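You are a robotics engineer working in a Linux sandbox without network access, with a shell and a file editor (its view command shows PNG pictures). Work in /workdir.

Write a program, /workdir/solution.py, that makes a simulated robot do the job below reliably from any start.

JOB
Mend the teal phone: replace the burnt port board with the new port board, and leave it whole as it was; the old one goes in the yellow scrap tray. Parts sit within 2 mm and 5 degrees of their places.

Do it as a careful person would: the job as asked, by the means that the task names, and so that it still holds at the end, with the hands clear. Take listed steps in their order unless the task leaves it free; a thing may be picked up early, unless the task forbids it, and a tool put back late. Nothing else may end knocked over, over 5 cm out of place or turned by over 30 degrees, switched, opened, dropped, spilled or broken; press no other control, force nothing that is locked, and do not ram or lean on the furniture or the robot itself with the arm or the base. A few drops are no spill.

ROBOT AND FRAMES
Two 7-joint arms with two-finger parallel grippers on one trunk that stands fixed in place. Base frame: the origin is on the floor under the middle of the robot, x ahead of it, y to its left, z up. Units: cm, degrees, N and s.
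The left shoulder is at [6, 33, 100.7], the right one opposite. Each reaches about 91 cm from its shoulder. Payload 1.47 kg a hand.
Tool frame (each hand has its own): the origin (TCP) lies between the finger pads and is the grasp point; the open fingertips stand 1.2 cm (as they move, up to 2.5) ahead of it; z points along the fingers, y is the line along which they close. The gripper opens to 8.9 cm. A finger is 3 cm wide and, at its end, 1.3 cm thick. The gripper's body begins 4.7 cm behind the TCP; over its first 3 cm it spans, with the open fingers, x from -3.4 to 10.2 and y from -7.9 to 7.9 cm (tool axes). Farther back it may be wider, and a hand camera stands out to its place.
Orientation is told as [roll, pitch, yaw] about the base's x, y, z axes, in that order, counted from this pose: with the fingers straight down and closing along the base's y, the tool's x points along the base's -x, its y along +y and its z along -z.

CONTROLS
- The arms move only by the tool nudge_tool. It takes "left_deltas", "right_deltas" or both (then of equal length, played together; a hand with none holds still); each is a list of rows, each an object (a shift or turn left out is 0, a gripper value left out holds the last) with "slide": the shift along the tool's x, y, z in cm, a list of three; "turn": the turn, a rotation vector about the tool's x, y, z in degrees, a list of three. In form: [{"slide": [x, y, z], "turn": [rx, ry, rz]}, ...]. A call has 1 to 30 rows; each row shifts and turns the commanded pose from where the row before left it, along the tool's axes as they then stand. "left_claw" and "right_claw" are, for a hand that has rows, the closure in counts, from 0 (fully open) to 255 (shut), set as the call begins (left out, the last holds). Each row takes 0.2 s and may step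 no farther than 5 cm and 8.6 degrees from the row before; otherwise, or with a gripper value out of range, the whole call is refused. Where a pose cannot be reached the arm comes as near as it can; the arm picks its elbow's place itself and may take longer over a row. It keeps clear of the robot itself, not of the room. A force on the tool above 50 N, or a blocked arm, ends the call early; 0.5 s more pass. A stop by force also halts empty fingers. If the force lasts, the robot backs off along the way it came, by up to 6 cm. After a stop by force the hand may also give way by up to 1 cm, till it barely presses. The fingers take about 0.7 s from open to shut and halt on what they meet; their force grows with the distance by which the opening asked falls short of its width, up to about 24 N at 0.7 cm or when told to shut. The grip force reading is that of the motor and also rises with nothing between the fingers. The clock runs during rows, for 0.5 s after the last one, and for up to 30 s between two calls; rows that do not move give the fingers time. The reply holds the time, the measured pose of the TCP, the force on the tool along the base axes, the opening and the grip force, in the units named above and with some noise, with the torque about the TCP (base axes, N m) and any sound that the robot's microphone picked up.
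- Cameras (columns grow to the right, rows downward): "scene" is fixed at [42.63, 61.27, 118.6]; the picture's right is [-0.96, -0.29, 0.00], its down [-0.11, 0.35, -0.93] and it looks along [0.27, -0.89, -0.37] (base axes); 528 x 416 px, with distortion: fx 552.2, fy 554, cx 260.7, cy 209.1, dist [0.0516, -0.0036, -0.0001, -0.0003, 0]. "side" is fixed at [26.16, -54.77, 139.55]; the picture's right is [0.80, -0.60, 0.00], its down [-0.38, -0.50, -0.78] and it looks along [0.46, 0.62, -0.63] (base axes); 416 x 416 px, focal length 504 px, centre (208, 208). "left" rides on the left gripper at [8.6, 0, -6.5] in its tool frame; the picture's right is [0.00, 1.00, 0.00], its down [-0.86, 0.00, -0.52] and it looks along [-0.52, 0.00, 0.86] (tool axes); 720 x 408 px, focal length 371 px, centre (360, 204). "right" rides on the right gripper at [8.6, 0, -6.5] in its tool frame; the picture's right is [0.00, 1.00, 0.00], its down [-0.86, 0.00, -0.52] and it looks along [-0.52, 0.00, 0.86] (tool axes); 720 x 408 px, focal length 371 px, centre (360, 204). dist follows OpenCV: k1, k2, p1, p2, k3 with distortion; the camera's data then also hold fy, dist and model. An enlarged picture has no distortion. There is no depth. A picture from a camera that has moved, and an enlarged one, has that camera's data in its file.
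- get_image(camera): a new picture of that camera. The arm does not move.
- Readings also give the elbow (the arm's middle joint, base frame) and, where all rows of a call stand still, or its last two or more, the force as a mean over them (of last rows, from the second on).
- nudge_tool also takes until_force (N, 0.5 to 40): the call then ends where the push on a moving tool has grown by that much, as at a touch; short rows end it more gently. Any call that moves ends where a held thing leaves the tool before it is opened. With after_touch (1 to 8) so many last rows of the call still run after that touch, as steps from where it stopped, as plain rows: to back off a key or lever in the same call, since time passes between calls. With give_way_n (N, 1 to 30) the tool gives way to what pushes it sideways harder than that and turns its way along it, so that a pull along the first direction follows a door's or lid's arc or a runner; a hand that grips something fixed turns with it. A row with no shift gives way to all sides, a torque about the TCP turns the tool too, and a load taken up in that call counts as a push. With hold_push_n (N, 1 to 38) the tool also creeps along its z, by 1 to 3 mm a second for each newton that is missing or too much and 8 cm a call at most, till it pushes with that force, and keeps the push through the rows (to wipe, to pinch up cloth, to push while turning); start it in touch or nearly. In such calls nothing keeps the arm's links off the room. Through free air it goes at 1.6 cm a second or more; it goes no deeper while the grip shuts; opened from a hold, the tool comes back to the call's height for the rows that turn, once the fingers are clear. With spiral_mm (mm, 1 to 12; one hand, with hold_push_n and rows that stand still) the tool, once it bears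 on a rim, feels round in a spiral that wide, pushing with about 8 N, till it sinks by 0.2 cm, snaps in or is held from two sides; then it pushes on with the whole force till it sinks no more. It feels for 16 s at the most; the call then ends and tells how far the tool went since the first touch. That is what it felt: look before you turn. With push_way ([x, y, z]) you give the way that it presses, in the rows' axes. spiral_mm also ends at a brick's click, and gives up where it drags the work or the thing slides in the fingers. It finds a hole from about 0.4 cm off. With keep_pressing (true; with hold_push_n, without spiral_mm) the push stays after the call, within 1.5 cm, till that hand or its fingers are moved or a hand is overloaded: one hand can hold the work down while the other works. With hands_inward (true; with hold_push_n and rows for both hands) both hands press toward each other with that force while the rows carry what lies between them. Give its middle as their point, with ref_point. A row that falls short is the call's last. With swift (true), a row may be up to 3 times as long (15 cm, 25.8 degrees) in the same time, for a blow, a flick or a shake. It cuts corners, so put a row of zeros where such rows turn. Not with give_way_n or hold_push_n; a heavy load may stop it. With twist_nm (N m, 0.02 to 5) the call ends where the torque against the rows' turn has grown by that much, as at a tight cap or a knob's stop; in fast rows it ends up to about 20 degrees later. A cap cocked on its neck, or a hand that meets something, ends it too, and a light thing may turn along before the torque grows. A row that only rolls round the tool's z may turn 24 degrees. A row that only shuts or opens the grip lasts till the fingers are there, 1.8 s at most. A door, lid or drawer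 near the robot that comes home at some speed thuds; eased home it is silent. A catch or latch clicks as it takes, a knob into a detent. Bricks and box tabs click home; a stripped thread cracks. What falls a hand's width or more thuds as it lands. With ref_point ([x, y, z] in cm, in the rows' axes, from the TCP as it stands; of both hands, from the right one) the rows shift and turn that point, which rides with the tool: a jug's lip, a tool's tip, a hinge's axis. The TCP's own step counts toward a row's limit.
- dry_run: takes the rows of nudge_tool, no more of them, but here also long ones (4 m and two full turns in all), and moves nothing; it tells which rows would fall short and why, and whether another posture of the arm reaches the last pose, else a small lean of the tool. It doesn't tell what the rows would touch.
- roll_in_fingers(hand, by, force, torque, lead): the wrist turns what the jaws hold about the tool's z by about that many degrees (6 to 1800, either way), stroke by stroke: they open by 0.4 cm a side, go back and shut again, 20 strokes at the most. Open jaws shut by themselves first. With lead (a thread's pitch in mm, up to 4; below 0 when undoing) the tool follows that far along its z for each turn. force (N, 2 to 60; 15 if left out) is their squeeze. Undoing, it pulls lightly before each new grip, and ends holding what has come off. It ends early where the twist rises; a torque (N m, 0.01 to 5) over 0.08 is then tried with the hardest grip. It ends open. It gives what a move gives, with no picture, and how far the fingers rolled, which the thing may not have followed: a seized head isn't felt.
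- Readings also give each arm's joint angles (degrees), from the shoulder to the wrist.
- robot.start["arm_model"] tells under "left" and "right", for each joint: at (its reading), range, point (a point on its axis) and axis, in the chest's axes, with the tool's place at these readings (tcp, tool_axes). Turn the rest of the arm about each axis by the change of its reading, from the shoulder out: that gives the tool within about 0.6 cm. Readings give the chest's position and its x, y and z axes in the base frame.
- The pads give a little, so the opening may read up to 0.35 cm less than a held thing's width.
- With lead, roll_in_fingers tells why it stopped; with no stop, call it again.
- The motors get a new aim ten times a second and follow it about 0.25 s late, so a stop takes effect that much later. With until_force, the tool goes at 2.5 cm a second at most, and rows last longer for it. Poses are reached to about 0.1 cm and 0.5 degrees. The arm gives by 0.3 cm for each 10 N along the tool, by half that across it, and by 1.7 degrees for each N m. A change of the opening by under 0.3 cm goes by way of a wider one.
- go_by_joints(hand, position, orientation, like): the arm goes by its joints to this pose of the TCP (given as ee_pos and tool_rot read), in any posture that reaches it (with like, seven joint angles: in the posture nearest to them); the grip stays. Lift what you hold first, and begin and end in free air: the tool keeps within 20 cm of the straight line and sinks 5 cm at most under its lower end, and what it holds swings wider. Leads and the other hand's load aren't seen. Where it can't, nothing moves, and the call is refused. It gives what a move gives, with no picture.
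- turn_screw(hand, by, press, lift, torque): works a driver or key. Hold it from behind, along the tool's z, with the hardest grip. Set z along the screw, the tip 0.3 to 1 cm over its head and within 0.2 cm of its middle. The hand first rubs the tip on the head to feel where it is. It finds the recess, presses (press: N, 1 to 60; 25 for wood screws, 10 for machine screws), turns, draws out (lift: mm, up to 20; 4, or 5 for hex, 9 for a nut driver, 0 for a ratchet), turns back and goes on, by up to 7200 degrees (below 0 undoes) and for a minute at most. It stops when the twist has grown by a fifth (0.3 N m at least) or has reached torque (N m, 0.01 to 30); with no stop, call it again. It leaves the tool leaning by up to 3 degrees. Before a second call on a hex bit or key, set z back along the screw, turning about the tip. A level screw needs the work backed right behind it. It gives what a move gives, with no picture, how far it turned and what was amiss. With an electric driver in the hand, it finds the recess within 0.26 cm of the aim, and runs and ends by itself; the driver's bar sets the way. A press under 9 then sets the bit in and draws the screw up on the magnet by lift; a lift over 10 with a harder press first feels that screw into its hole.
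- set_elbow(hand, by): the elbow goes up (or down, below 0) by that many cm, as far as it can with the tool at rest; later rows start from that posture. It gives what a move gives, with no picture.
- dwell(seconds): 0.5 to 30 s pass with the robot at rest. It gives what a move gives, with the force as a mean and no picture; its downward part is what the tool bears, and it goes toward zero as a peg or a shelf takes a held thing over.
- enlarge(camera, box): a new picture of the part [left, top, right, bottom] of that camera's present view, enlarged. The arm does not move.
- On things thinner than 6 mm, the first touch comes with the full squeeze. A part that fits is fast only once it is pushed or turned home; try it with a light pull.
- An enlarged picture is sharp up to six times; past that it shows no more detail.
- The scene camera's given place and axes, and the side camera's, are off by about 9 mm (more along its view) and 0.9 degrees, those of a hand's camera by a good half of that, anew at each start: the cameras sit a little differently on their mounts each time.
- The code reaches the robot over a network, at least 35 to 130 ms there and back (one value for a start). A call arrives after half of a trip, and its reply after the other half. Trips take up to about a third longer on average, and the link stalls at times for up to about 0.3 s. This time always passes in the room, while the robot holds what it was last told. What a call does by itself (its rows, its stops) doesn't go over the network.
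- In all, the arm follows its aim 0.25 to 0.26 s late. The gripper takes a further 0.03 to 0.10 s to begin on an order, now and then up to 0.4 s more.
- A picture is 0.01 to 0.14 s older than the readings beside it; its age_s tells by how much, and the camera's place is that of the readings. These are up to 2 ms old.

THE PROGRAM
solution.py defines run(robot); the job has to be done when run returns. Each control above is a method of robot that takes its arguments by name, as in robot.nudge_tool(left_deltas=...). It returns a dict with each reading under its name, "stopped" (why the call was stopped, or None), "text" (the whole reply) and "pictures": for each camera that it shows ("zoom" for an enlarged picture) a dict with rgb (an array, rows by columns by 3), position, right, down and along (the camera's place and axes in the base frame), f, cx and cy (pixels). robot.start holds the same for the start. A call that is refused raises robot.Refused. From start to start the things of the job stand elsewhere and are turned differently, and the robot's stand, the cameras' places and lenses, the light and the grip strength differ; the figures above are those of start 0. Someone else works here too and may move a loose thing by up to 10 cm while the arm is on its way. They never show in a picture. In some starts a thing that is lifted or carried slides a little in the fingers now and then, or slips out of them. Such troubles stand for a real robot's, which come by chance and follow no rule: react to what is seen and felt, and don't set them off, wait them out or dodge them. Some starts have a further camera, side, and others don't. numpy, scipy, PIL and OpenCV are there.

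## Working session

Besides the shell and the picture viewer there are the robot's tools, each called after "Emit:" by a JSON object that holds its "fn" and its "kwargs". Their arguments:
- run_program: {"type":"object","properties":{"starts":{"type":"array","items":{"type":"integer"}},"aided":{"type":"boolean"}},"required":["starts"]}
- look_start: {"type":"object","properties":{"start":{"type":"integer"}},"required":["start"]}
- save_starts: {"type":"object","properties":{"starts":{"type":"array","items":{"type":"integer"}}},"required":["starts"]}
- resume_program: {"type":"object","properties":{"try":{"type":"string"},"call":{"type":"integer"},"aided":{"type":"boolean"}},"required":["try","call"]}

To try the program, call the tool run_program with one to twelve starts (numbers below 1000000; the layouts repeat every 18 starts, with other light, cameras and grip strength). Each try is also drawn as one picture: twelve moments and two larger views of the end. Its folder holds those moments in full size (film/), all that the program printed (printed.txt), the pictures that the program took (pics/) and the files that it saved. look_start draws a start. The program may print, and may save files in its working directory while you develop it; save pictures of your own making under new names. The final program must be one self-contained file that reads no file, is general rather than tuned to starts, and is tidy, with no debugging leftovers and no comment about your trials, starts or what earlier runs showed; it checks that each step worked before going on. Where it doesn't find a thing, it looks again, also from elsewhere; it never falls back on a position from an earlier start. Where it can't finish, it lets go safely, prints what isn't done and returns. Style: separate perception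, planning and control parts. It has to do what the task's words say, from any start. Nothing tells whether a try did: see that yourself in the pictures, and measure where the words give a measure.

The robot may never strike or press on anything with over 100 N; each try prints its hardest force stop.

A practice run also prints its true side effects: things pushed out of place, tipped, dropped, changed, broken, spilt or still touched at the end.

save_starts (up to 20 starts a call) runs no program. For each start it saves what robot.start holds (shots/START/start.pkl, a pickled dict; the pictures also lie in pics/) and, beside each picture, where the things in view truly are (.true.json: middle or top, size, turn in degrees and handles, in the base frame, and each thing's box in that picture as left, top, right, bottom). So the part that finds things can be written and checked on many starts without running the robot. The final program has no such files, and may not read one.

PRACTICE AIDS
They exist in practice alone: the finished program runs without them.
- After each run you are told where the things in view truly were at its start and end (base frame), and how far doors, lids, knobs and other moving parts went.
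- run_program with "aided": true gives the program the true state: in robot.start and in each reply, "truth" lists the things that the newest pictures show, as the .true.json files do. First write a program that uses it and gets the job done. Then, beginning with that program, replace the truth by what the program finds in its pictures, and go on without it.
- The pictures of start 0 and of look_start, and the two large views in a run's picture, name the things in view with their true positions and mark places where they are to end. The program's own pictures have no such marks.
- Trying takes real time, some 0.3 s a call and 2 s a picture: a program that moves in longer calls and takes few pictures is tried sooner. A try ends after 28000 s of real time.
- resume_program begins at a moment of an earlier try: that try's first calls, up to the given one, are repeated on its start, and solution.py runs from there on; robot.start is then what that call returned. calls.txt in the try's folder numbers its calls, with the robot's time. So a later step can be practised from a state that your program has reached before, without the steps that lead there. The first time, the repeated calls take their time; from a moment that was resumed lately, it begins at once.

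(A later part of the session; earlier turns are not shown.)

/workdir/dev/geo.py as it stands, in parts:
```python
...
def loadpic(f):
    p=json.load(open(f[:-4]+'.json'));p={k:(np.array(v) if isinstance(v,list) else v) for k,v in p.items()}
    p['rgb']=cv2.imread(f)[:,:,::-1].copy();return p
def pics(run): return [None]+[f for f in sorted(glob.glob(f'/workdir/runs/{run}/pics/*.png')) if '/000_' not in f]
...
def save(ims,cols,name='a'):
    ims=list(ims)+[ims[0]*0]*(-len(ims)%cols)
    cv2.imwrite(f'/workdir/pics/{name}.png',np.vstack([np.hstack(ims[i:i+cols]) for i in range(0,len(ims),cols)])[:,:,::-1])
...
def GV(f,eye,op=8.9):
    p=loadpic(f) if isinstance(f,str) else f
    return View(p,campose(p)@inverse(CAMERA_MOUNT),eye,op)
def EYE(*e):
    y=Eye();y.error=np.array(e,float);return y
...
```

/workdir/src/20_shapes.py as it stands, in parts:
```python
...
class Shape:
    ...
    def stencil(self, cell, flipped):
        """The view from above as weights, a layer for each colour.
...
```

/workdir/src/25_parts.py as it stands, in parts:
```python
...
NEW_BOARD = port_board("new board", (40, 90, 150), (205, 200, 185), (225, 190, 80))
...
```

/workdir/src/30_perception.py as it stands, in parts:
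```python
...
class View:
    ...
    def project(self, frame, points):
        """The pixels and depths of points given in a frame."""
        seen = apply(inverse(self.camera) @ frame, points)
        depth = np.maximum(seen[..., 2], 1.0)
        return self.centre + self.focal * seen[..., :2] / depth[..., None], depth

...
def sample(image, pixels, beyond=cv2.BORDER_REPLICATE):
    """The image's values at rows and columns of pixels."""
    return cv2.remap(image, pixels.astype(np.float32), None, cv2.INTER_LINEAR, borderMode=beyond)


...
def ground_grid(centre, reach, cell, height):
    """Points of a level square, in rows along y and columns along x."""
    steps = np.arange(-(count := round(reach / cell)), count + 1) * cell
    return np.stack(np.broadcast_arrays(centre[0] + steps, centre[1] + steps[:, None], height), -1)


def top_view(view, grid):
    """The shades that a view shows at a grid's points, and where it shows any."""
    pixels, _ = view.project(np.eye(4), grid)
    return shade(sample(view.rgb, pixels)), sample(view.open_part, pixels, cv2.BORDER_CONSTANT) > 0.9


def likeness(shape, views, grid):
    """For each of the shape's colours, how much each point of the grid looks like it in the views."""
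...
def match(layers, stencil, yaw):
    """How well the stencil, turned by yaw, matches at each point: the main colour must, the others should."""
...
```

```bash
cd /workdir; grep -v '    \. ' runs/026_start12/log.txt | cut -c1-230
```

```text
   0.0 c0 p0 scan cover 12 0.55 [56.68  0.76 78.  ] y-90.0 t0.0 | 0.31 [75.69 -8.36 84.  ] y-90.0 t0.0 | 0.31 [89.37  6.08 76.  ] y-60.0 t0.0 (4.3s)
   7.1 c1 p0 go_to right (38, 38, 103, 90) (0.0s)
   9.4 c2 p0 go_to left (52, 20, 100, 90) (0.0s)
  13.2 c4 p1 identify cover q0.88 [58.07  1.06 76.18] y-90.4 t0.0 eye [0.0, 0.0, 0.0, 0.0, 0.0, 0.0] TRUE [58.0, 1.0, 76.8] y-90 t0 (1.4s)
  38.7 c20 p9 calibrate_eye cover n9 q0.91 [57.99  1.01 76.38] y-90.0 t0.0 eye [0.045, 0.03, -0.175, -0.159, 0.092, -0.391] TRUE [58.0, 1.0, 76.8] y-90 t0 (3.1s)
  47.8 c24 p11 scan scrap tray 1 0.53 [ 64.45 -17.66  74.23] y0.0 t0.0 (0.2s)
  47.8 c24 p11 scan new board 3 0.19 [ 50.39 -12.58  75.43] y0.0 t0.0 | 0.14 [ 75.03 -33.31  75.43] y180.0 t0.0 | 0.12 [ 48.55 -33.31  75.43] y0.0 t0.0 (5.0s)
  56.7 c28 p13 scan new board 2 0.17 [ 50.39 -12.81  75.43] y0.0 t0.0 | 0.15 [ 50.39 -10.28  75.43] y180.0 t0.0 (1.0s)
  65.9 c34 p16 identify new board q0.88 [ 50.42 -12.75  75.43] y-1.0 t0.0 eye [0.045, 0.03, -0.175, -0.159, 0.092, -0.391] TRUE [50.4, -12.7, 75.6] y-1 t0 (0.2s)
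  65.9 c34 p16 plan_transfer cover Aside Aside left cost 2 tool [57.99  1.01 78.6 ] yaw 270 lean [-0.  0.] -> [66.99 -0.49 74.23] y-90.0 t0.0 (2.1s)
  72.7 c38 p18 plan_transfer cover Aside Aside left cost 2 tool [57.99  1.01 78.6 ] yaw 270 lean [-0.  0.] -> [66.99 -0.49 74.23] y-90.0 t0.0 (1.9s)
 104.7 c59 p21 identify cover q0.85 [67.08 -0.47 74.21] y-90.0 t0.0 eye [0.045, 0.03, -0.175, -0.159, 0.092, -0.391] TRUE [67.1, -0.5, 74.6] y-90 t0 (0.2s)
 104.7 c59 p21 advance DONE cover Aside  (0.3s)
 104.7 c59 p21 plan_transfer battery Aside Aside left cost 2 tool [57.99  1.42 78.97] yaw 270 lean [-0.  0.] -> [66.99 10.01 74.23] y-90.0 t0.0 (1.3s)
 112.4 c63 p23 plan_transfer battery Aside Aside left cost 2 tool [57.99  1.42 78.97] yaw 270 lean [-0.  0.] -> [66.99 10.01 74.23] y-90.0 t0.0 (1.8s)
 140.3 c80 p26 identify battery q0.96 [67.06  9.98 74.2 ] y-90.0 t0.0 eye [0.045, 0.03, -0.175, -0.159, 0.092, -0.391] TRUE [67.1, 10.0, 74.5] y-90 t0 (0.2s)
 140.3 c80 p26 advance DONE battery Aside  (0.4s)
 140.3 c80 p26 plan_transfer frame Aside Aside left cost 2 tool [57.99 -3.29 78.7 ] yaw 270 lean [-0.  0.] -> [57.99 20.51 74.23] y-90.0 t0.0 (1.1s)
 147.9 c84 p28 plan_transfer frame Aside Aside left cost 2 tool [57.99 -3.29 78.7 ] yaw 270 lean [-0.  0.] -> [57.99 20.51 74.23] y-90.0 t0.0 (1.0s)
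 177.7 c104 p31 identify frame q0.82 [58.13 20.46 74.23] y-90.1 t0.0 eye [0.045, 0.03, -0.175, -0.159, 0.092, -0.391] TRUE [58.1, 20.5, 74.5] y-90 t0 (0.2s)
 177.7 c104 p31 advance DONE frame Aside  (0.4s)
 190.1 c110 p34 identify scrap tray q0.62 [ 64.08 -17.99  74.21] y-8.0 t0.0 eye [0.045, 0.03, -0.175, -0.159, 0.092, -0.391] TRUE [64.1, -18.0, 75.1] y-8 t0 (0.4s)
 190.1 c110 p34 plan_transfer burnt board InTray InTray right cost 2 tool [57.99  5.98 78.95] yaw -180 lean [-0.  0.] -> [ 64.08 -17.99  74.61] y-98.0 t0.0 (1.4s)
 198.7 c112 p34 go_to left (38, 38, 103, 90) (0.0s)
 200.9 c113 p34 go_to right (52, 20, 100, 90) (0.0s)
 205.5 c115 p35 identify cover q0.88 [67.68 -0.97 74.94] y-90.2 t0.0 eye [0.0, 0.0, 0.0, 0.0, 0.0, 0.0] TRUE [67.1, -0.5, 74.6] y-90 t0 (0.0s)
 229.8 c131 p43 calibrate_eye cover n9 q0.90 [67.08 -0.45 74.2 ] y-90.0 t0.0 eye [-0.526, 0.354, 0.848, -0.276, 0.077, -0.179] TRUE [67.1, -0.5, 74.6] y-90 t0 (2.0s)
 248.4 c144 p44 fit scrap tray q0.75 [-0.06  0.04  0.02] (0.0s)
 261.9 c154 p47 identify burnt board q0.76 [ 64.13 -17.91  74.62] y-97.7 t0.0 eye [-0.526, 0.354, 0.848, -0.276, 0.077, -0.179] TRUE [64.1, -17.9, 74.8] y-98 t0 (0.2s)
 261.9 c154 p47 advance DONE burnt board InTray  (0.3s)
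 269.6 c160 p50 identify new board q0.84 [ 50.43 -12.74  75.36] y-1.0 t0.0 eye [-0.526, 0.354, 0.848, -0.276, 0.077, -0.179] TRUE [50.4, -12.7, 75.6] y-1 t0 (0.2s)
 269.6 c160 p50 plan_transfer new board InSeat InSeat right cost 2 tool [ 50.43 -12.74  77.93] yaw -91 lean [ 0. -0.] -> [57.99  5.98 76.38] y-90.0 t0.0 (1.4s)
 276.7 c162 p51 fit new board q0.81 [-0.02 -0.05  0.09] (0.0s)
 285.2 c171 p52 fit new board q0.73 [-0.01 -0.07 -0.02] (0.0s)
 285.2 c171 p52 fit_in_fingers new board q0.71 [-0.   -0.17 -0.1  -1.33 -0.05 -0.06] (0.0s)
 290.9 c175 p53 fit_in_fingers new board q0.71 [-0.    0.03  0.03 -0.97  0.12 -0.02] (0.0s)
 290.9 c175 p53 measure_slide [-0.01  0.13  0.13  0.36  0.17  0.01] (0.0s)
 290.9 c176 p54 fit phone q0.82 [-0.05  0.03 -0.43] (0.0s)
 300.5 c187 p55 fit_in_fingers new board q0.71 [ 0.01 -0.18 -0.18 -2.53  0.17 -0.07] (0.0s)
 300.5 c187 p55 measure_slide [ 0.01 -0.08 -0.08 -1.2   0.22 -0.04] (0.0s)
 300.5 c188 p56 fit phone q0.85 [-0.01  0.01 -0.43] (0.0s)
 305.9 c194 p57 fit_in_fingers new board q0.71 [ 0.01 -0.12 -0.12 -2.12  0.1   0.01] (0.0s)
 305.9 c194 p57 measure_slide [ 0.   -0.02 -0.02 -0.78  0.15  0.05] (0.0s)
 305.9 c195 p58 fit phone q0.84 [-0.02  0.   -0.35] (0.0s)
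 310.6 c199 p58 seat new board clicked False z 0.06 (0.4s)
 320.6 c207 p61 identify new board q0.82 [58.2   6.02 76.45] y-89.9 t3.0 eye [-0.526, 0.354, 0.848, -0.276, 0.077, -0.179] TRUE [58.2, 6.0, 76.7] y-90 t3 (0.1s)
 320.6 c207 p61 plan_transfer new board InSeat InSeat right cost 4 tool [58.07  6.   79.09] yaw -180 lean [ 0. -3.] -> [57.99  5.98 76.38] y-90.0 t0.0 (1.1s)
 324.2 c209 p62 fit new board q0.84 [ 0.   -0.   -0.04] (0.0s)
 332.1 c218 p63 fit new board q0.71 [-0.02 -0.06  0.81] (0.0s)
 332.1 c218 p63 fit_in_fingers new board q0.71 [-0.01 -0.16 -0.11 -1.66 -0.37  0.73] (0.0s)
 335.4 c222 p64 fit_in_fingers new board q0.71 [ 0.01 -0.15 -0.15 -3.08 -0.2  -0.  ] (0.0s)
 335.4 c222 p64 measure_slide [-0.   -0.04 -0.04 -1.42  0.16  0.08] (0.0s)
 335.4 c223 p65 fit phone q0.85 [-0.02  0.05 -0.39] (0.0s)
 338.3 c225 p65 seat new board clicked False z 0.14 (0.1s)
 348.3 c233 p68 identify new board q0.77 [58.15  6.01 76.42] y-90.4 t0.0 eye [-0.526, 0.354, 0.848, -0.276, 0.077, -0.179] TRUE [58.2, 6.0, 76.7] y-90 t3 (0.2s)
 348.3 c233 p68 plan_transfer new board InSeat InSeat right cost 6 tool [58.15  6.01 79.14] yaw -180 lean [-0. -0.] -> [57.99  5.98 76.38] y-90.0 t0.0 (1.1s)
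 351.9 c235 p69 fit new board q0.72 [-0.01 -0.01  0.03] (0.0s)
 358.4 c241 p69 SETBACK in advance stopped in row 3 (right hand): the held thing left the tool; the commanded pose is now the measured one
 363.7 c244 p69 go_to right (52, 20, 100, 90) (0.0s)
 371.7 c250 p72 identify new board q0.74 [58.16  5.93 76.5 ] y-91.1 t0.0 eye [-0.526, 0.354, 0.848, -0.276, 0.077, -0.179] TRUE [58.2, 5.9, 76.7] y-91 t3 (0.1s)
 371.7 c250 p72 plan_transfer new board InSeat InSeat right cost 9 tool [58.19  5.93 79.23] yaw -181 lean [-0. -7.] -> [57.99  5.98 76.38] y-90.0 t0.0 (0.7s)
 375.9 c252 p73 fit new board q0.75 [-0.01  0.   -0.11] (0.0s)
 386.6 c257 p73 SETBACK in advance the fingers missed the part
 395.2 c264 p76 identify new board q0.83 [57.96  6.   76.37] y-89.7 t0.0 eye [-0.526, 0.354, 0.848, -0.276, 0.077, -0.179] TRUE [58.0, 6.0, 76.6] y-90 t0 (0.1s)
 395.2 c264 p76 advance DONE new board InSeat [-0.02 -0.03 -0.01  0.    0.    0.25] (0.2s)
 395.2 c264 p76 plan_transfer frame InSeat InSeat right cost 9 tool [58.13 16.22 76.71] yaw -90 lean [ 7. -0.] -> [57.99  1.01 76.38] y-90.0 t0.0 (0.2s)
 400.0 c266 p77 fit frame q0.87 [-0.02 -0.03 -0.01] (0.0s)
 408.9 c274 p78 fit frame q0.84 [-0.04 -0.03 -0.05] (0.0s)
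 408.9 c274 p78 fit_in_fingers frame q0.84 [-0.01 -0.03  0.03 -0.1   0.74 -0.07] (0.0s)
 414.2 c278 p79 fit_in_fingers frame q0.57 [-0.46 -0.09  0.88 -0.54  4.48 -0.61] (0.0s)
 414.2 c278 p79 measure_slide [-0.48 -0.09  0.85 -0.45  3.74 -0.58] (0.0s)
 424.5 c289 p80 fit_in_fingers frame q0.54 [ 0.08  0.02  0.26 -0.38  3.98 -0.21] (0.0s)
 424.5 c289 p80 measure_slide [ 0.05  0.02  0.23 -0.29  3.24 -0.18] (0.0s)
 429.4 c293 p81 fit_in_fingers frame q0.84 [ 0.44  0.08 -0.38 -0.28  0.53  0.7 ] (0.0s)
 429.4 c293 p81 measure_slide [ 0.42  0.08 -0.4  -0.18 -0.21  0.73] (0.0s)
 440.5 c302 p81 seat frame clicked True z -0.65 (0.2s)
 450.7 c310 p84 identify frame q0.86 [57.99  1.01 76.39] y-90.0 t0.0 eye [-0.526, 0.354, 0.848, -0.276, 0.077, -0.179] TRUE [58.0, 1.0, 76.7] y-90 t0 (0.2s)
 450.7 c310 p84 advance DONE frame InSeat [ 0.    0.    0.01  0.   -0.   -0.04] (0.3s)
 450.7 c310 p84 plan_transfer battery InSeat InSeat left cost 2 tool [67.06  9.98 76.64] yaw 270 lean [-0. -0.] -> [57.99  1.42 76.53] y-90.0 t0.0 (0.5s)
 454.9 c312 p84 go_to right (38, 38, 103, 90) (0.0s)
 456.3 c313 p84 go_to left (52, 20, 100, 90) (0.0s)
 462.1 c315 p85 fit battery q0.88 [ 0.07  0.02 -0.06] (0.0s)
 468.0 c319 p86 fit battery q0.85 [ 0.09  0.01 -0.05] (0.0s)
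 468.0 c319 p86 fit_in_fingers battery q0.85 [ 0.09  0.01  0.01 -0.4  -0.05 -0.16] (0.0s)
 472.9 c323 p87 fit_in_fingers battery q0.85 [-0.03  0.    0.03 -0.38  0.15 -0.07] (0.0s)
 472.9 c323 p87 measure_slide [-0.03 -0.    0.03  0.02  0.2   0.03] (0.0s)
 478.8 c328 p87 seat battery clicked True z -0.02 (0.1s)
 488.6 c336 p90 identify battery q0.96 [58.    1.39 76.55] y-90.1 t0.0 eye [0.045, 0.03, -0.175, -0.159, 0.092, -0.391] TRUE [58.0, 1.4, 76.8] y-90 t0 (0.2s)
 488.6 c336 p90 advance DONE battery InSeat [ 0.03  0.01  0.02 -0.   -0.   -0.05] (0.3s)
 488.6 c336 p90 plan_transfer cover InSeat InSeat left cost 2 tool [67.08 -0.47 76.43] yaw 270 lean [ 0. -0.] -> [57.99  1.01 76.38] y-90.0 t0.0 (1.3s)
 492.4 c338 p91 fit cover q0.79 [ 0.02  0.   -0.01] (0.0s)
 504.7 c350 p92 fit cover q0.76 [ 0.03  0.01 -0.01] (0.0s)
 504.7 c350 p92 fit_in_fingers cover q0.76 [ 0.01  0.01  0.02  0.22  0.43 -0.01] (0.0s)
 509.8 c354 p93 fit_in_fingers cover q0.69 [ 0.22  0.   -0.01 -0.43  0.61 -0.  ] (0.0s)
 509.8 c354 p93 measure_slide [ 0.24  0.   -0.03 -0.65  0.18 -0.  ] (0.0s)
 515.7 c359 p93 seat cover clicked False z 0.06 (0.1s)
 526.1 c367 p96 identify cover q0.74 [58.02  1.06 76.48] y-89.9 t0.0 eye [0.045, 0.03, -0.175, -0.159, 0.092, -0.391] TRUE [58.0, 1.1, 76.9] y-90 t0 (0.1s)
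 526.1 c367 p96 plan_transfer cover InSeat InSeat left cost 2 tool [58.02  1.06 78.7 ] yaw 270 lean [ 0. -0.] -> [57.99  1.01 76.38] y-90.0 t0.0 (1.5s)
 530.1 c369 p97 fit cover q0.68 [ 0.19  0.01 -0.03] (0.0s)
 537.4 c377 p98 fit cover q0.69 [ 0.07  0.01 -0.18] (0.0s)
 537.4 c377 p98 fit_in_fingers cover q0.71 [ 0.05  0.01  0.02 -0.2   0.53 -0.18] (0.0s)
 540.9 c381 p99 fit_in_fingers cover q0.71 [-0.02  0.    0.01 -0.26  0.5   0.01] (0.0s)
 540.9 c381 p99 measure_slide [ 0.    0.   -0.01 -0.06 -0.02  0.01] (0.0s)
 551.6 c392 p100 fit_in_fingers cover q0.80 [-0.05  0.    0.04 -0.76 -2.06 -0.02] (0.0s)
 551.6 c392 p100 measure_slide [-0.02 -0.    0.03 -0.56 -2.58 -0.02] (0.0s)
 562.3 c401 p101 fit_in_fingers cover q0.79 [-0.03  0.    0.04 -0.63 -1.58  0.05] (0.0s)
 562.3 c401 p101 measure_slide [-0.01 -0.    0.03 -0.43 -2.1   0.05] (0.0s)
 572.3 c411 p102 fit_in_fingers cover q0.77 [-0.05 -0.    0.06 -0.29 -2.57 -0.02] (0.0s)
 572.3 c411 p102 measure_slide [-0.02 -0.01  0.05 -0.09 -3.09 -0.02] (0.0s)
 581.2 c420 p102 seat cover clicked False z -0.10 (0.3s)
 591.8 c428 p105 identify cover q0.77 [57.97  1.02 76.34] y-90.1 t0.0 eye [0.045, 0.03, -0.175, -0.159, 0.092, -0.391] TRUE [58.0, 1.0, 76.8] y-90 t0 (0.2s)
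 591.8 c428 p105 advance DONE cover InSeat [-0.01 -0.02 -0.04  0.    0.   -0.09] (0.3s)
 603.1 c434 p108 identify scrap tray q0.69 [ 64.1  -17.97  74.19] y-8.0 t0.0 eye [0.045, 0.03, -0.175, -0.159, 0.092, -0.391] TRUE [64.1, -18.0, 75.1] y-8 t0 (0.1s)
 610.3 c436 p108 go_to left (38, 38, 103, 90) (0.0s)
 611.9 c437 p108 go_to right (52, 20, 100, 90) (0.0s)
 619.3 c443 p111 identify burnt board q0.82 [ 64.13 -17.93  74.61] y-97.6 t0.0 eye [-0.526, 0.354, 0.848, -0.276, 0.077, -0.179] TRUE [64.1, -17.9, 74.8] y-98 t0 (0.2s)
 619.3 c443 p111 advance DONE burnt board InTray  (0.5s)
 622.1 c445 p111 go_to right (52, 20, 100, 90) (0.0s)
 622.1 c445 p111 END real 982 cpu 46
```

```bash
cd /workdir; grep -n heard runs/026_start12/log.txt | cut -c1-200; awk '$1>504 && $1<584' runs/026_start12/log.txt | cut -c1-190; cd dev; cat > show.py <<'E'
from geo import *
P=pics(sys.argv[1]);ims=[]
w=int(sys.argv[2])
for p in sys.argv[3:]:
    im=cv2.resize(loadpic(P[int(p)])['rgb'],(1440//w,816//w),interpolation=cv2.INTER_AREA);cv2.putText(im,p,(4,16),0,.6,(255,255,0),2);ims.append(im)
save(ims,w)
E
python show.py 026_start12 3 52 53 54 78 79 81 92 93 101
```

```text
41:  88.0 c48 p18     . l 3 [58.05, 0.94, 80.12] [-0.1, -0.1, -90.0] F [0.5, -0.1, -0.6] w 5.8 19.2  heard: pop
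61: 124.5 c69 p23     . l 2 [58.05, 1.4, 80.09] [-0.4, 0.0, -90.0] F [-0.1, 0.4, -0.4] w 4.39 19.7  heard: pop
84: 161.3 c93 p28     . l 2 [57.97, -3.22, 79.87] [0.3, -0.3, -90.2] F [0.9, 0.0, 0.1] w 5.23 17.8  heard: pop
296: 440.5 c302 p81     . r 7 [57.98, -3.0, 78.84] [0.6, -0.2, -90.1] F [-1.2, -0.8, 3.9] w 5.25 21.9  heard: snap
327: 478.8 c328 p87     . l 7 [58.01, 1.34, 78.95] [0.1, -0.1, -89.9] F [-1.3, 0.2, 0.5] w 4.4 19.3 stopped in row 7 (left hand): the force on the tool changed  heard: snap
 504.7 c349 p91     . l 3 [67.08, -0.46, 76.41] [-0.2, -0.2, -90.1] F [-0.7, -0.2, -0.3] w 5.79 17.0 
 504.7 c350 p92 fit cover q0.76 [ 0.03  0.01 -0.01] (0.0s)
 504.7 c350 p92 fit_in_fingers cover q0.76 [ 0.01  0.01  0.02  0.22  0.43 -0.01] (0.0s)
 506.9 c351 p92     . l 7 [67.13, -0.48, 80.01] [-0.2, -0.2, -90.1] F [-0.3, 0.1, 0.2] w 5.79 17.5 
 508.6 c352 p92     . l 5 [57.86, 0.92, 80.03] [-0.2, -0.2, -90.1] F [0.0, 0.6, 0.2] w 5.79 17.3 
 509.8 c353 p92     . l 3 [57.95, 0.99, 79.61] [-0.2, -0.2, -90.1] F [0.3, 0.5, -0.3] w 5.79 17.3 
 509.8 c354 p93 fit_in_fingers cover q0.69 [ 0.22  0.   -0.01 -0.43  0.61 -0.  ] (0.0s)
 509.8 c354 p93 measure_slide [ 0.24  0.   -0.03 -0.65  0.18 -0.  ] (0.0s)
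 510.9 c355 p93     . l 2 [57.96, 1.18, 79.31] [0.3, -0.4, -90.1] F [-0.4, 0.2, 1.0] w 5.79 17.3 
 511.7 c356 p93     . l 1 [58.02, 1.31, 79.23] [0.9, -0.2, -90.1] F [0.0, -0.3, 0.4] w 5.79 17.6 
 512.5 c357 p93     . l 1 [57.9, 1.34, 79.26] [0.9, -0.2, -90.1] F [-0.5, 0.3, -0.7] w 5.79 17.5 
 513.3 c358 p93     . l 1 [57.96, 1.29, 79.26] [0.5, 0.0, -89.6] F [0.4, 0.8, -0.3] w 5.79 17.1 
 515.7 c359 p93     . l 9 [58.02, 1.07, 78.64] [0.6, 0.2, -89.8] F [-1.5, -1.0, 4.4] w 5.79 17.7 
 515.7 c359 p93 seat cover clicked False z 0.06 (0.1s)
 517.5 c360 p93     . l 3 [58.0, 1.05, 78.65] [0.6, 0.2, -89.8] F [0.0, 0.2, -0.5] w 6.76 0.0 
 518.9 c361 p93     . l 4 [57.86, 1.35, 82.14] [0.4, -0.2, -89.8] F [-0.3, 0.8, -0.5] w 6.74 0.0 
 520.9 c362 p93     . l 7 [58.97, 2.67, 91.11] [0.0, -8.0, -119.7] F [-0.2, -0.3, 0.3] w 8.87 0.1 
 523.2 c364 p94     . l 8 [56.51, -4.39, 89.97] [-0.1, 21.8, -104.9] F [-0.1, -0.6, -0.2] w 8.87 0.1 
 526.1 c366 p95     . l 11 [57.13, 2.62, 91.0] [-0.1, -7.9, -59.7] F [-0.1, 0.6, 0.0] w 8.87 0.1 
 526.1 c367 p96 identify cover q0.74 [58.02  1.06 76.48] y-89.9 t0.0 eye [0.045, 0.03, -0.175, -0.159, 0.092, -0.391] TRUE [58.0, 1.1, 76.9] y-90 t0 (0.1s)
 526.1 c367 p96 plan_transfer cover InSeat InSeat left cost 2 tool [58.02  1.06 78.7 ] yaw 270 lean [ 0. -0.] -> [57.99  1.01 76.38] y-90.0 t0.0 (1.5s)
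 530.1 c368 p96     . l 8 [57.96, 0.91, 80.56] [0.0, 0.2, -89.3] F [0.4, -0.4, -0.5] w 6.81 0.2 
 530.1 c369 p97 fit cover q0.68 [ 0.19  0.01 -0.03] (0.0s)
 531.6 c370 p97     . l 4 [57.92, 0.83, 79.49] [-0.1, 0.2, -89.8] F [0.1, -0.1, -0.6] w 6.81 0.0 
 532.4 c371 p97     . l 1 [57.97, 0.92, 79.6] [-0.1, 0.2, -89.8] F [-0.8, 0.3, 0.1] w 6.81 0.1 
 533.2 c372 p97     . l 1 [58.1, 0.87, 79.62] [-0.3, -0.2, -89.8] F [-0.3, -0.2, 0.4] w 6.81 0.1 
 534.0 c373 p97     . l 1 [58.08, 0.85, 79.64] [0.2, -0.1, -89.7] F [-0.1, 0.4, 0.3] w 6.81 0.0 
 534.8 c374 p97     . l 1 [58.03, 0.84, 79.58] [0.1, -0.1, -89.7] F [0.7, -0.1, -0.5] w 6.81 0.1 
 536.0 c375 p97     . l 3 [58.02, 0.81, 78.74] [0.1, -0.1, -89.7] F [0.1, 0.0, -0.7] w 6.81 0.0 
 537.4 c376 p97     . l 3 [58.02, 0.8, 78.77] [0.1, -0.1, -89.7] F [0.1, 0.4, 0.6] w 5.8 19.4 
 537.4 c377 p98 fit cover q0.69 [ 0.07  0.01 -0.18] (0.0s)
 537.4 c377 p98 fit_in_fingers cover q0.71 [ 0.05  0.01  0.02 -0.2   0.53 -0.18] (0.0s)
 538.7 c378 p98     . l 3 [58.04, 0.92, 80.09] [0.1, -0.1, -89.7] F [0.1, 0.7, -0.8] w 5.8 19.1 
 539.7 c379 p98     . l 2 [58.0, 0.95, 80.14] [0.1, -0.1, -89.7] F [-0.3, -0.5, 0.1] w 5.8 20.2 
 540.9 c380 p98     . l 3 [58.05, 1.06, 79.69] [0.1, -0.1, -89.7] F [-0.1, -0.2, 1.1] w 5.8 19.6 
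 540.9 c381 p99 fit_in_fingers cover q0.71 [-0.02  0.    0.01 -0.26  0.5   0.01] (0.0s)
 540.9 c381 p99 measure_slide [ 0.    0.   -0.01 -0.06 -0.02  0.01] (0.0s)
 542.0 c382 p99     . l 2 [57.89, 0.97, 79.33] [0.1, -0.1, -89.8] F [-0.4, -0.4, -0.8] w 5.8 19.1 
 542.8 c383 p99     . l 1 [58.01, 0.96, 79.31] [0.1, -0.1, -89.7] F [0.6, -0.5, -0.1] w 5.8 19.0 
 543.6 c384 p99     . l 1 [58.07, 1.08, 79.31] [0.1, -0.1, -89.7] F [-0.3, 0.4, -0.5] w 5.8 19.2 
 544.4 c385 p99     . l 1 [58.06, 1.06, 79.32] [0.1, -0.1, -89.7] F [-1.3, -0.2, 0.4] w 5.8 19.3 
 545.2 c386 p99     . l 1 [57.97, 0.93, 79.29] [0.1, 0.1, -90.1] F [-1.4, 0.2, 2.1] w 5.8 19.3 
 546.0 c387 p99     . l 1 [57.93, 0.98, 79.29] [0.1, 0.1, -90.0] F [0.0, -1.8, 0.0] w 5.8 19.5 
 546.8 c388 p99     . l 1 [57.93, 1.04, 79.29] [0.0, 0.2, -90.0] F [-0.2, 0.6, 1.5] w 5.8 19.5 
 547.6 c389 p99     . l 1 [58.02, 0.99, 79.32] [0.0, 0.1, -89.5] F [0.0, 0.5, 0.6] w 5.8 19.5 
 550.2 c390 p99     . l 9 [58.04, 1.02, 78.92] [0.0, -0.4, -89.7] F [0.0, 0.3, 0.9] w 5.8 19.4 stopped in row 9 (left hand): the force on the tool changed 
 551.6 c391 p99     . l 4 [57.96, 1.03, 79.71] [0.2, 0.1, -89.7] F [0.3, -0.3, -0.9] w 5.8 19.4 
 551.6 c392 p100 fit_in_fingers cover q0.80 [-0.05  0.    0.04 -0.76 -2.06 -0.02] (0.0s)
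 551.6 c392 p100 measure_slide [-0.02 -0.    0.03 -0.56 -2.58 -0.02] (0.0s)
 552.7 c393 p100     . l 2 [57.99, 0.87, 79.24] [0.9, 2.6, -90.2] F [0.8, -0.2, 0.8] w 5.8 19.3 
 553.5 c394 p100     . l 1 [57.87, 0.88, 79.23] [0.4, 2.8, -89.7] F [0.2, 0.5, -0.5] w 5.8 19.5 
 555.1 c395 p100     . l 1 [57.94, 0.82, 79.24] [0.4, 2.8, -89.7] F [0.3, -0.3, 0.5] w 5.8 20.3 
 556.6 c396 p100     . l 1 [58.01, 0.92, 79.36] [0.9, 2.6, -89.7] F [0.7, 0.2, -0.5] w 5.8 19.7 
 557.5 c397 p100     . l 1 [57.93, 0.81, 79.23] [0.9, 2.6, -89.7] F [-0.4, -0.4, -0.5] w 5.8 19.3 
 558.2 c398 p100     . l 1 [57.97, 0.88, 79.23] [0.4, 2.4, -90.0] F [-0.4, 0.5, -0.2] w 5.8 19.6 
 560.9 c399 p100     . l 9 [57.97, 0.85, 78.86] [0.4, 2.1, -90.3] F [1.0, -1.7, 0.0] w 5.8 19.8 stopped in row 9 (left hand): the force on the tool changed 
 562.3 c400 p100     . l 4 [57.86, 1.03, 79.7] [0.4, 2.2, -90.2] F [0.2, 0.7, -0.1] w 5.8 19.4 
 562.3 c401 p101 fit_in_fingers cover q0.79 [-0.03  0.    0.04 -0.63 -1.58  0.05] (0.0s)
 562.3 c401 p101 measure_slide [-0.01 -0.    0.03 -0.43 -2.1   0.05] (0.0s)
 563.4 c402 p101     . l 2 [57.88, 1.02, 79.25] [0.7, 4.6, -90.2] F [0.5, -0.6, -0.5] w 5.8 20.1 
 564.2 c403 p101     . l 1 [57.99, 0.98, 79.19] [1.2, 4.3, -89.7] F [0.5, 0.3, -0.6] w 5.8 19.8 
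 565.0 c404 p101     . l 1 [57.9, 0.93, 79.26] [1.0, 5.1, -89.7] F [-0.3, 0.6, -0.6] w 5.8 19.1 
 565.8 c405 p101     . l 1 [57.98, 0.88, 79.29] [1.1, 4.5, -90.1] F [0.2, -0.2, -0.5] w 5.8 19.6 
 566.6 c406 p101     . l 1 [57.98, 0.88, 79.28] [1.1, 4.6, -90.1] F [0.4, 0.0, -0.2] w 5.8 19.2 
 567.4 c407 p101     . l 1 [57.99, 0.89, 79.28] [1.1, 4.6, -89.5] F [0.0, -0.9, 0.0] w 5.8 19.6 
 568.2 c408 p101     . l 1 [57.92, 0.92, 79.21] [1.1, 4.5, -89.5] F [0.6, 0.0, 1.2] w 5.8 19.7 
 570.9 c409 p101     . l 9 [57.91, 0.92, 78.85] [0.8, 4.7, -89.9] F [0.6, 0.8, 0.4] w 5.8 19.3 stopped in row 9 (left hand): the force on the tool changed 
 572.3 c410 p101     . l 4 [57.95, 0.75, 79.56] [0.9, 4.6, -89.9] F [0.3, 0.6, -0.5] w 5.8 19.4 
 572.3 c411 p102 fit_in_fingers cover q0.77 [-0.05 -0.    0.06 -0.29 -2.57 -0.02] (0.0s)
 572.3 c411 p102 measure_slide [-0.02 -0.01  0.05 -0.09 -3.09 -0.02] (0.0s)
 573.4 c412 p102     . l 2 [57.94, 0.52, 79.04] [1.4, 8.0, -90.0] F [0.5, 0.3, -1.1] w 5.8 19.3 
 574.2 c413 p102     . l 1 [57.94, 0.52, 79.07] [1.4, 7.9, -89.9] F [0.9, 0.1, 0.1] w 5.8 20.2 
 575.0 c414 p102     . l 1 [57.92, 0.49, 79.16] [0.7, 7.6, -89.5] F [-0.5, -0.1, -0.8] w 5.8 19.4 
 575.8 c415 p102     . l 1 [57.92, 0.5, 79.29] [1.3, 7.8, -89.9] F [-1.1, -0.4, -0.4] w 5.8 19.7 
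 576.6 c416 p102     . l 1 [57.86, 0.56, 79.16] [1.2, 7.8, -89.8] F [0.6, -0.2, 0.0] w 5.8 18.9 
 577.4 c417 p102     . l 1 [57.94, 0.51, 79.16] [1.2, 7.8, -89.8] F [-0.5, 0.3, -0.3] w 5.8 19.6 
 578.2 c418 p102     . l 1 [58.01, 0.62, 79.16] [1.2, 7.8, -89.8] F [0.0, -0.4, 0.2] w 5.8 19.4 
 579.0 c419 p102     . l 1 [57.95, 0.51, 79.04] [1.2, 7.8, -89.8] F [-0.1, -0.2, 0.3] w 5.8 20.2 
 581.2 c420 p102     . l 8 [57.95, 0.56, 78.53] [0.9, 7.5, -90.0] F [-2.8, 0.3, 6.3] w 5.8 20.2 
 581.2 c420 p102 seat cover clicked False z -0.10 (0.3s)
 583.0 c421 p102     . l 3 [57.95, 0.56, 78.53] [0.9, 7.5, -90.0] F [-0.3, 0.5, 0.7] w 6.76 0.0 
```

View /workdir/pics/a.png

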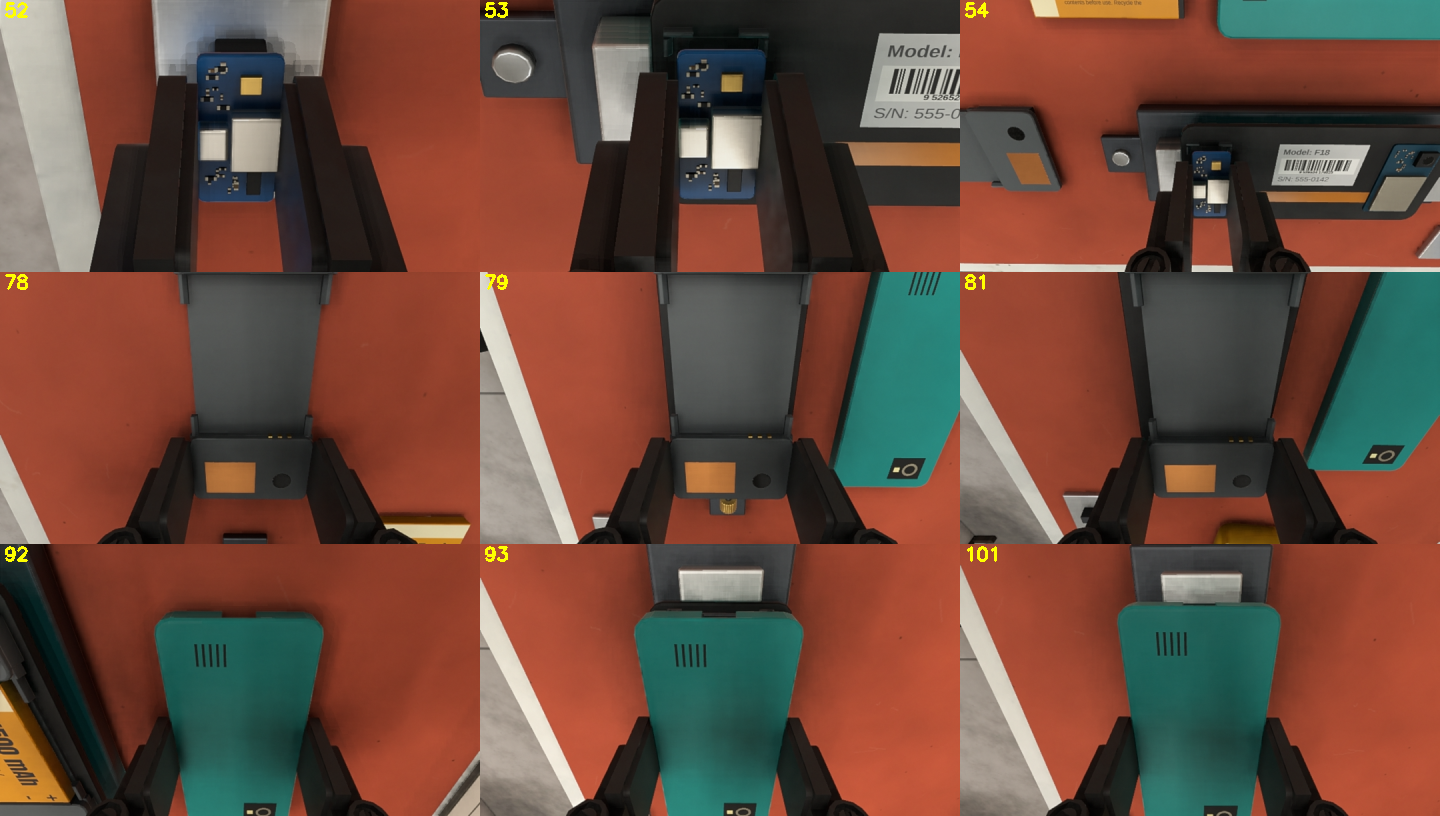

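```bash
cd /workdir; cat dev/slip.py | cut -c1-220; for r in 013_start2 013_start8 013_start14 013_start20 013_start1 014_start8 014_start14 014_start20; do echo == $r; cut -c1-200 runs/$r/printed.txt | head -16; done
```

```text
def run(robot):
    T=truth(robot.start);b=np.array(T['new port board']['centre']);th=T['new port board']['yaw']
    c=np.array(T['teal back cover']['centre'])
    L=Arm(robot,'left');A=Arm(robot,'right')
    L.go([38,35,104])
    A.go([b[0]-3,b[1],92],toolR(th-90),claw=clawfor(2.8))
    A.go([b[0],b[1],81]);A.go([b[0],b[1],ZG],step=.7,still=2);A.go(claw=clawfor(WG),still=4)
    out=[]
    for k in range(-2,12):
        if k==-2: pass
        elif k==-1: A.go([b[0],b[1],80.5],step=.5)
        elif k%2==0: A.go([c[0]-6,-2,80.5],toolR(-170),step=2)
        else: A.go([b[0],b[1],80.5],toolR(th-90),step=2)
        r=A.r
        t=truth(robot.get_image(camera='right')).get('new port board')
        if t:
            d=A.rot().T@(np.array(t['centre'])-A.pos());out.append('%.0f:%.1f,%.1f,t%d,w%.2f,%.0fN'%(r['clock'],d[0],d[2],t['tilt'],r['right_gripper_width'],r['right_gripper_force']))
        if r['stopped'] or not t or d[2]>3.2:
            print(r['stopped'],[l for l in r['text'].split('\n') if 'heard' in l],r['right_gripper_width'],r['right_ee_pos'],t);break
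    print(*out)
== 013_start2
stopped in row 8 (right hand): the held thing left the tool; the commanded pose is now the measured one [] 0.0 [49.57, -6.02, 80.5] {'name': 'new port board', 'centre': [51.4, -9.6, 75.2], 'size': [1.
14:-0.0,2.4,t0 17:-0.0,2.4,t0 20:0.0,2.3,t0 23:-0.0,2.4,t0 26:-0.1,2.4,t0 29:-0.0,2.5,t0 32:-0.0,2.4,t0 35:-0.1,2.5,t0 38:0.0,2.4,t0 40:0.0,2.4,t0 42:-1.7,5.3,t34
== 013_start8
None [] 0.0 [52.04, -2.0, 80.51] {'name': 'new port board', 'centre': [55.1, -9.9, 74.4], 'size': [1.6, 3.8, 0.4], 'yaw': 22.0, 'tilt': 0, 'foot_top_z': [74.2, 74.6]}
14:1.7,6.1,t0
== 013_start14
stopped in row 4 (right hand): the held thing left the tool; the commanded pose is now the measured one [] 0.0 [53.35, -6.63, 80.4] {'name': 'new port board', 'centre': [52.7, -5.0, 74.4], 'size': [1.
16:0.1,2.5,t0 17:-0.0,6.0,t0
== 013_start20
stopped in row 11 (right hand): the held thing left the tool; the commanded pose is now the measured one [] 0.01 [47.57, -3.01, 80.4] {'name': 'new port board', 'centre': [46.4, -5.4, 74.4], 'size': [
14:-2.0,6.0,t180
== 013_start1
15:0.1,2.4,t1 18:0.0,2.4,t1 20:0.0,2.4,t0 23:0.0,2.3,t1 26:0.1,2.4,t1 28:0.0,2.3,t1 31:0.1,2.4,t1 34:0.1,2.3,t1 36:0.1,2.3,t0 39:0.1,2.4,t1 42:0.1,2.4,t0 44:0.0,2.3,t1 47:0.1,2.3,t0 50:0.1,2.4,t1 52:0
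== 014_start8
stopped in row 7 (right hand): the held thing left the tool; the commanded pose is now the measured one [] 1.15 [52.42, -6.07, 80.52] {'name': 'new port board', 'centre': [51.9, -5.0, 74.4], 'size': [
9:0.1,2.5,t0,w1.59,11N 11:0.1,2.4,t0,w1.59,11N 14:0.0,2.4,t0,w1.59,10N 18:0.0,2.4,t0,w1.59,10N 21:-0.0,2.5,t0,w1.59,11N 24:0.0,2.4,t0,w1.59,11N 28:0.0,2.4,t0,w1.59,11N 30:0.5,6.1,t0,w1.15,0N
== 014_start14
stopped in row 10 (right hand): the held thing left the tool; the commanded pose is now the measured one [] 1.37 [54.78, -11.97, 80.44] {'name': 'new port board', 'centre': [55.1, -13.7, 74.6], 'size'
11:0.0,2.4,t0,w1.60,12N 13:0.1,2.5,t0,w1.60,11N 15:-0.7,5.8,t6,w1.37,0N
== 014_start20
10:0.0,2.3,t1,w1.59,10N 12:0.0,2.3,t1,w1.59,11N 14:0.0,2.3,t1,w1.59,10N 17:0.0,2.3,t1,w1.59,10N 20:0.1,2.3,t1,w1.59,10N 23:0.1,2.3,t1,w1.59,10N 26:0.1,2.3,t1,w1.59,10N 28:0.1,2.3,t0,w1.59,10N 31:0.1,2
```

```bash
cd /workdir/dev; cat > t11.py <<'E'
from geo import *
Q=pics('026_start12');eL=EYE(0.045, 0.03, -0.175, -0.159, 0.092, -0.391)
ims=[]
for S,c,h in ((NEW_BOARD,(50.4,-12.7),75.54),):
  for f in (Q[10],Q[11],Q[12],Q[13]):
    v=GV(f,eL);cell=S.radius/9;g=ground_grid(c,S.radius*1.6,cell,h)
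    px,_=v.project(np.eye(4),g);rgb=sample(v.rgb,px);L=likeness(S,[v],g);st=S.stencil(cell,False)
    row=[rgb,top_view(v,g)[1][...,None].repeat(3,2)*255]+[np.repeat(l[...,None]*255,3,2) for l in L[:2]]+[np.repeat(128+st[...,k:k+1]/abs(st[...,k]).max()*127,3,2) for k in (0,1)]
    ims+=[cv2.resize(x.astype('u1'),(200,200),interpolation=cv2.INTER_NEAREST) for x in row]
    sc=np.array([match(L,st,y) for y in range(0,360,12)]);print(S.name,sc.max(),st.sum((0,1)),L.max((1,2)),rgb[20,14])
save(ims,6)
E
python t11.py
```

```text
new board 0.16104533 [-0.5    0.402  0.031  0.093] [0.653 0.765 0.229 0.272] [103.758 123.756 150.628]
new board 0.11674209 [-0.5    0.402  0.031  0.093] [0.729 0.765 0.331 0.239] [ 89.143 116.304 149.603]
new board 0.18660656 [-0.5    0.402  0.031  0.093] [0.711 0.766 0.351 0.516] [ 83.163 118.011 156.515]
new board 0.27841544 [-0.5    0.402  0.031  0.093] [0.768 0.767 0.645 0.743] [ 67.846 109.512 154.837]
```

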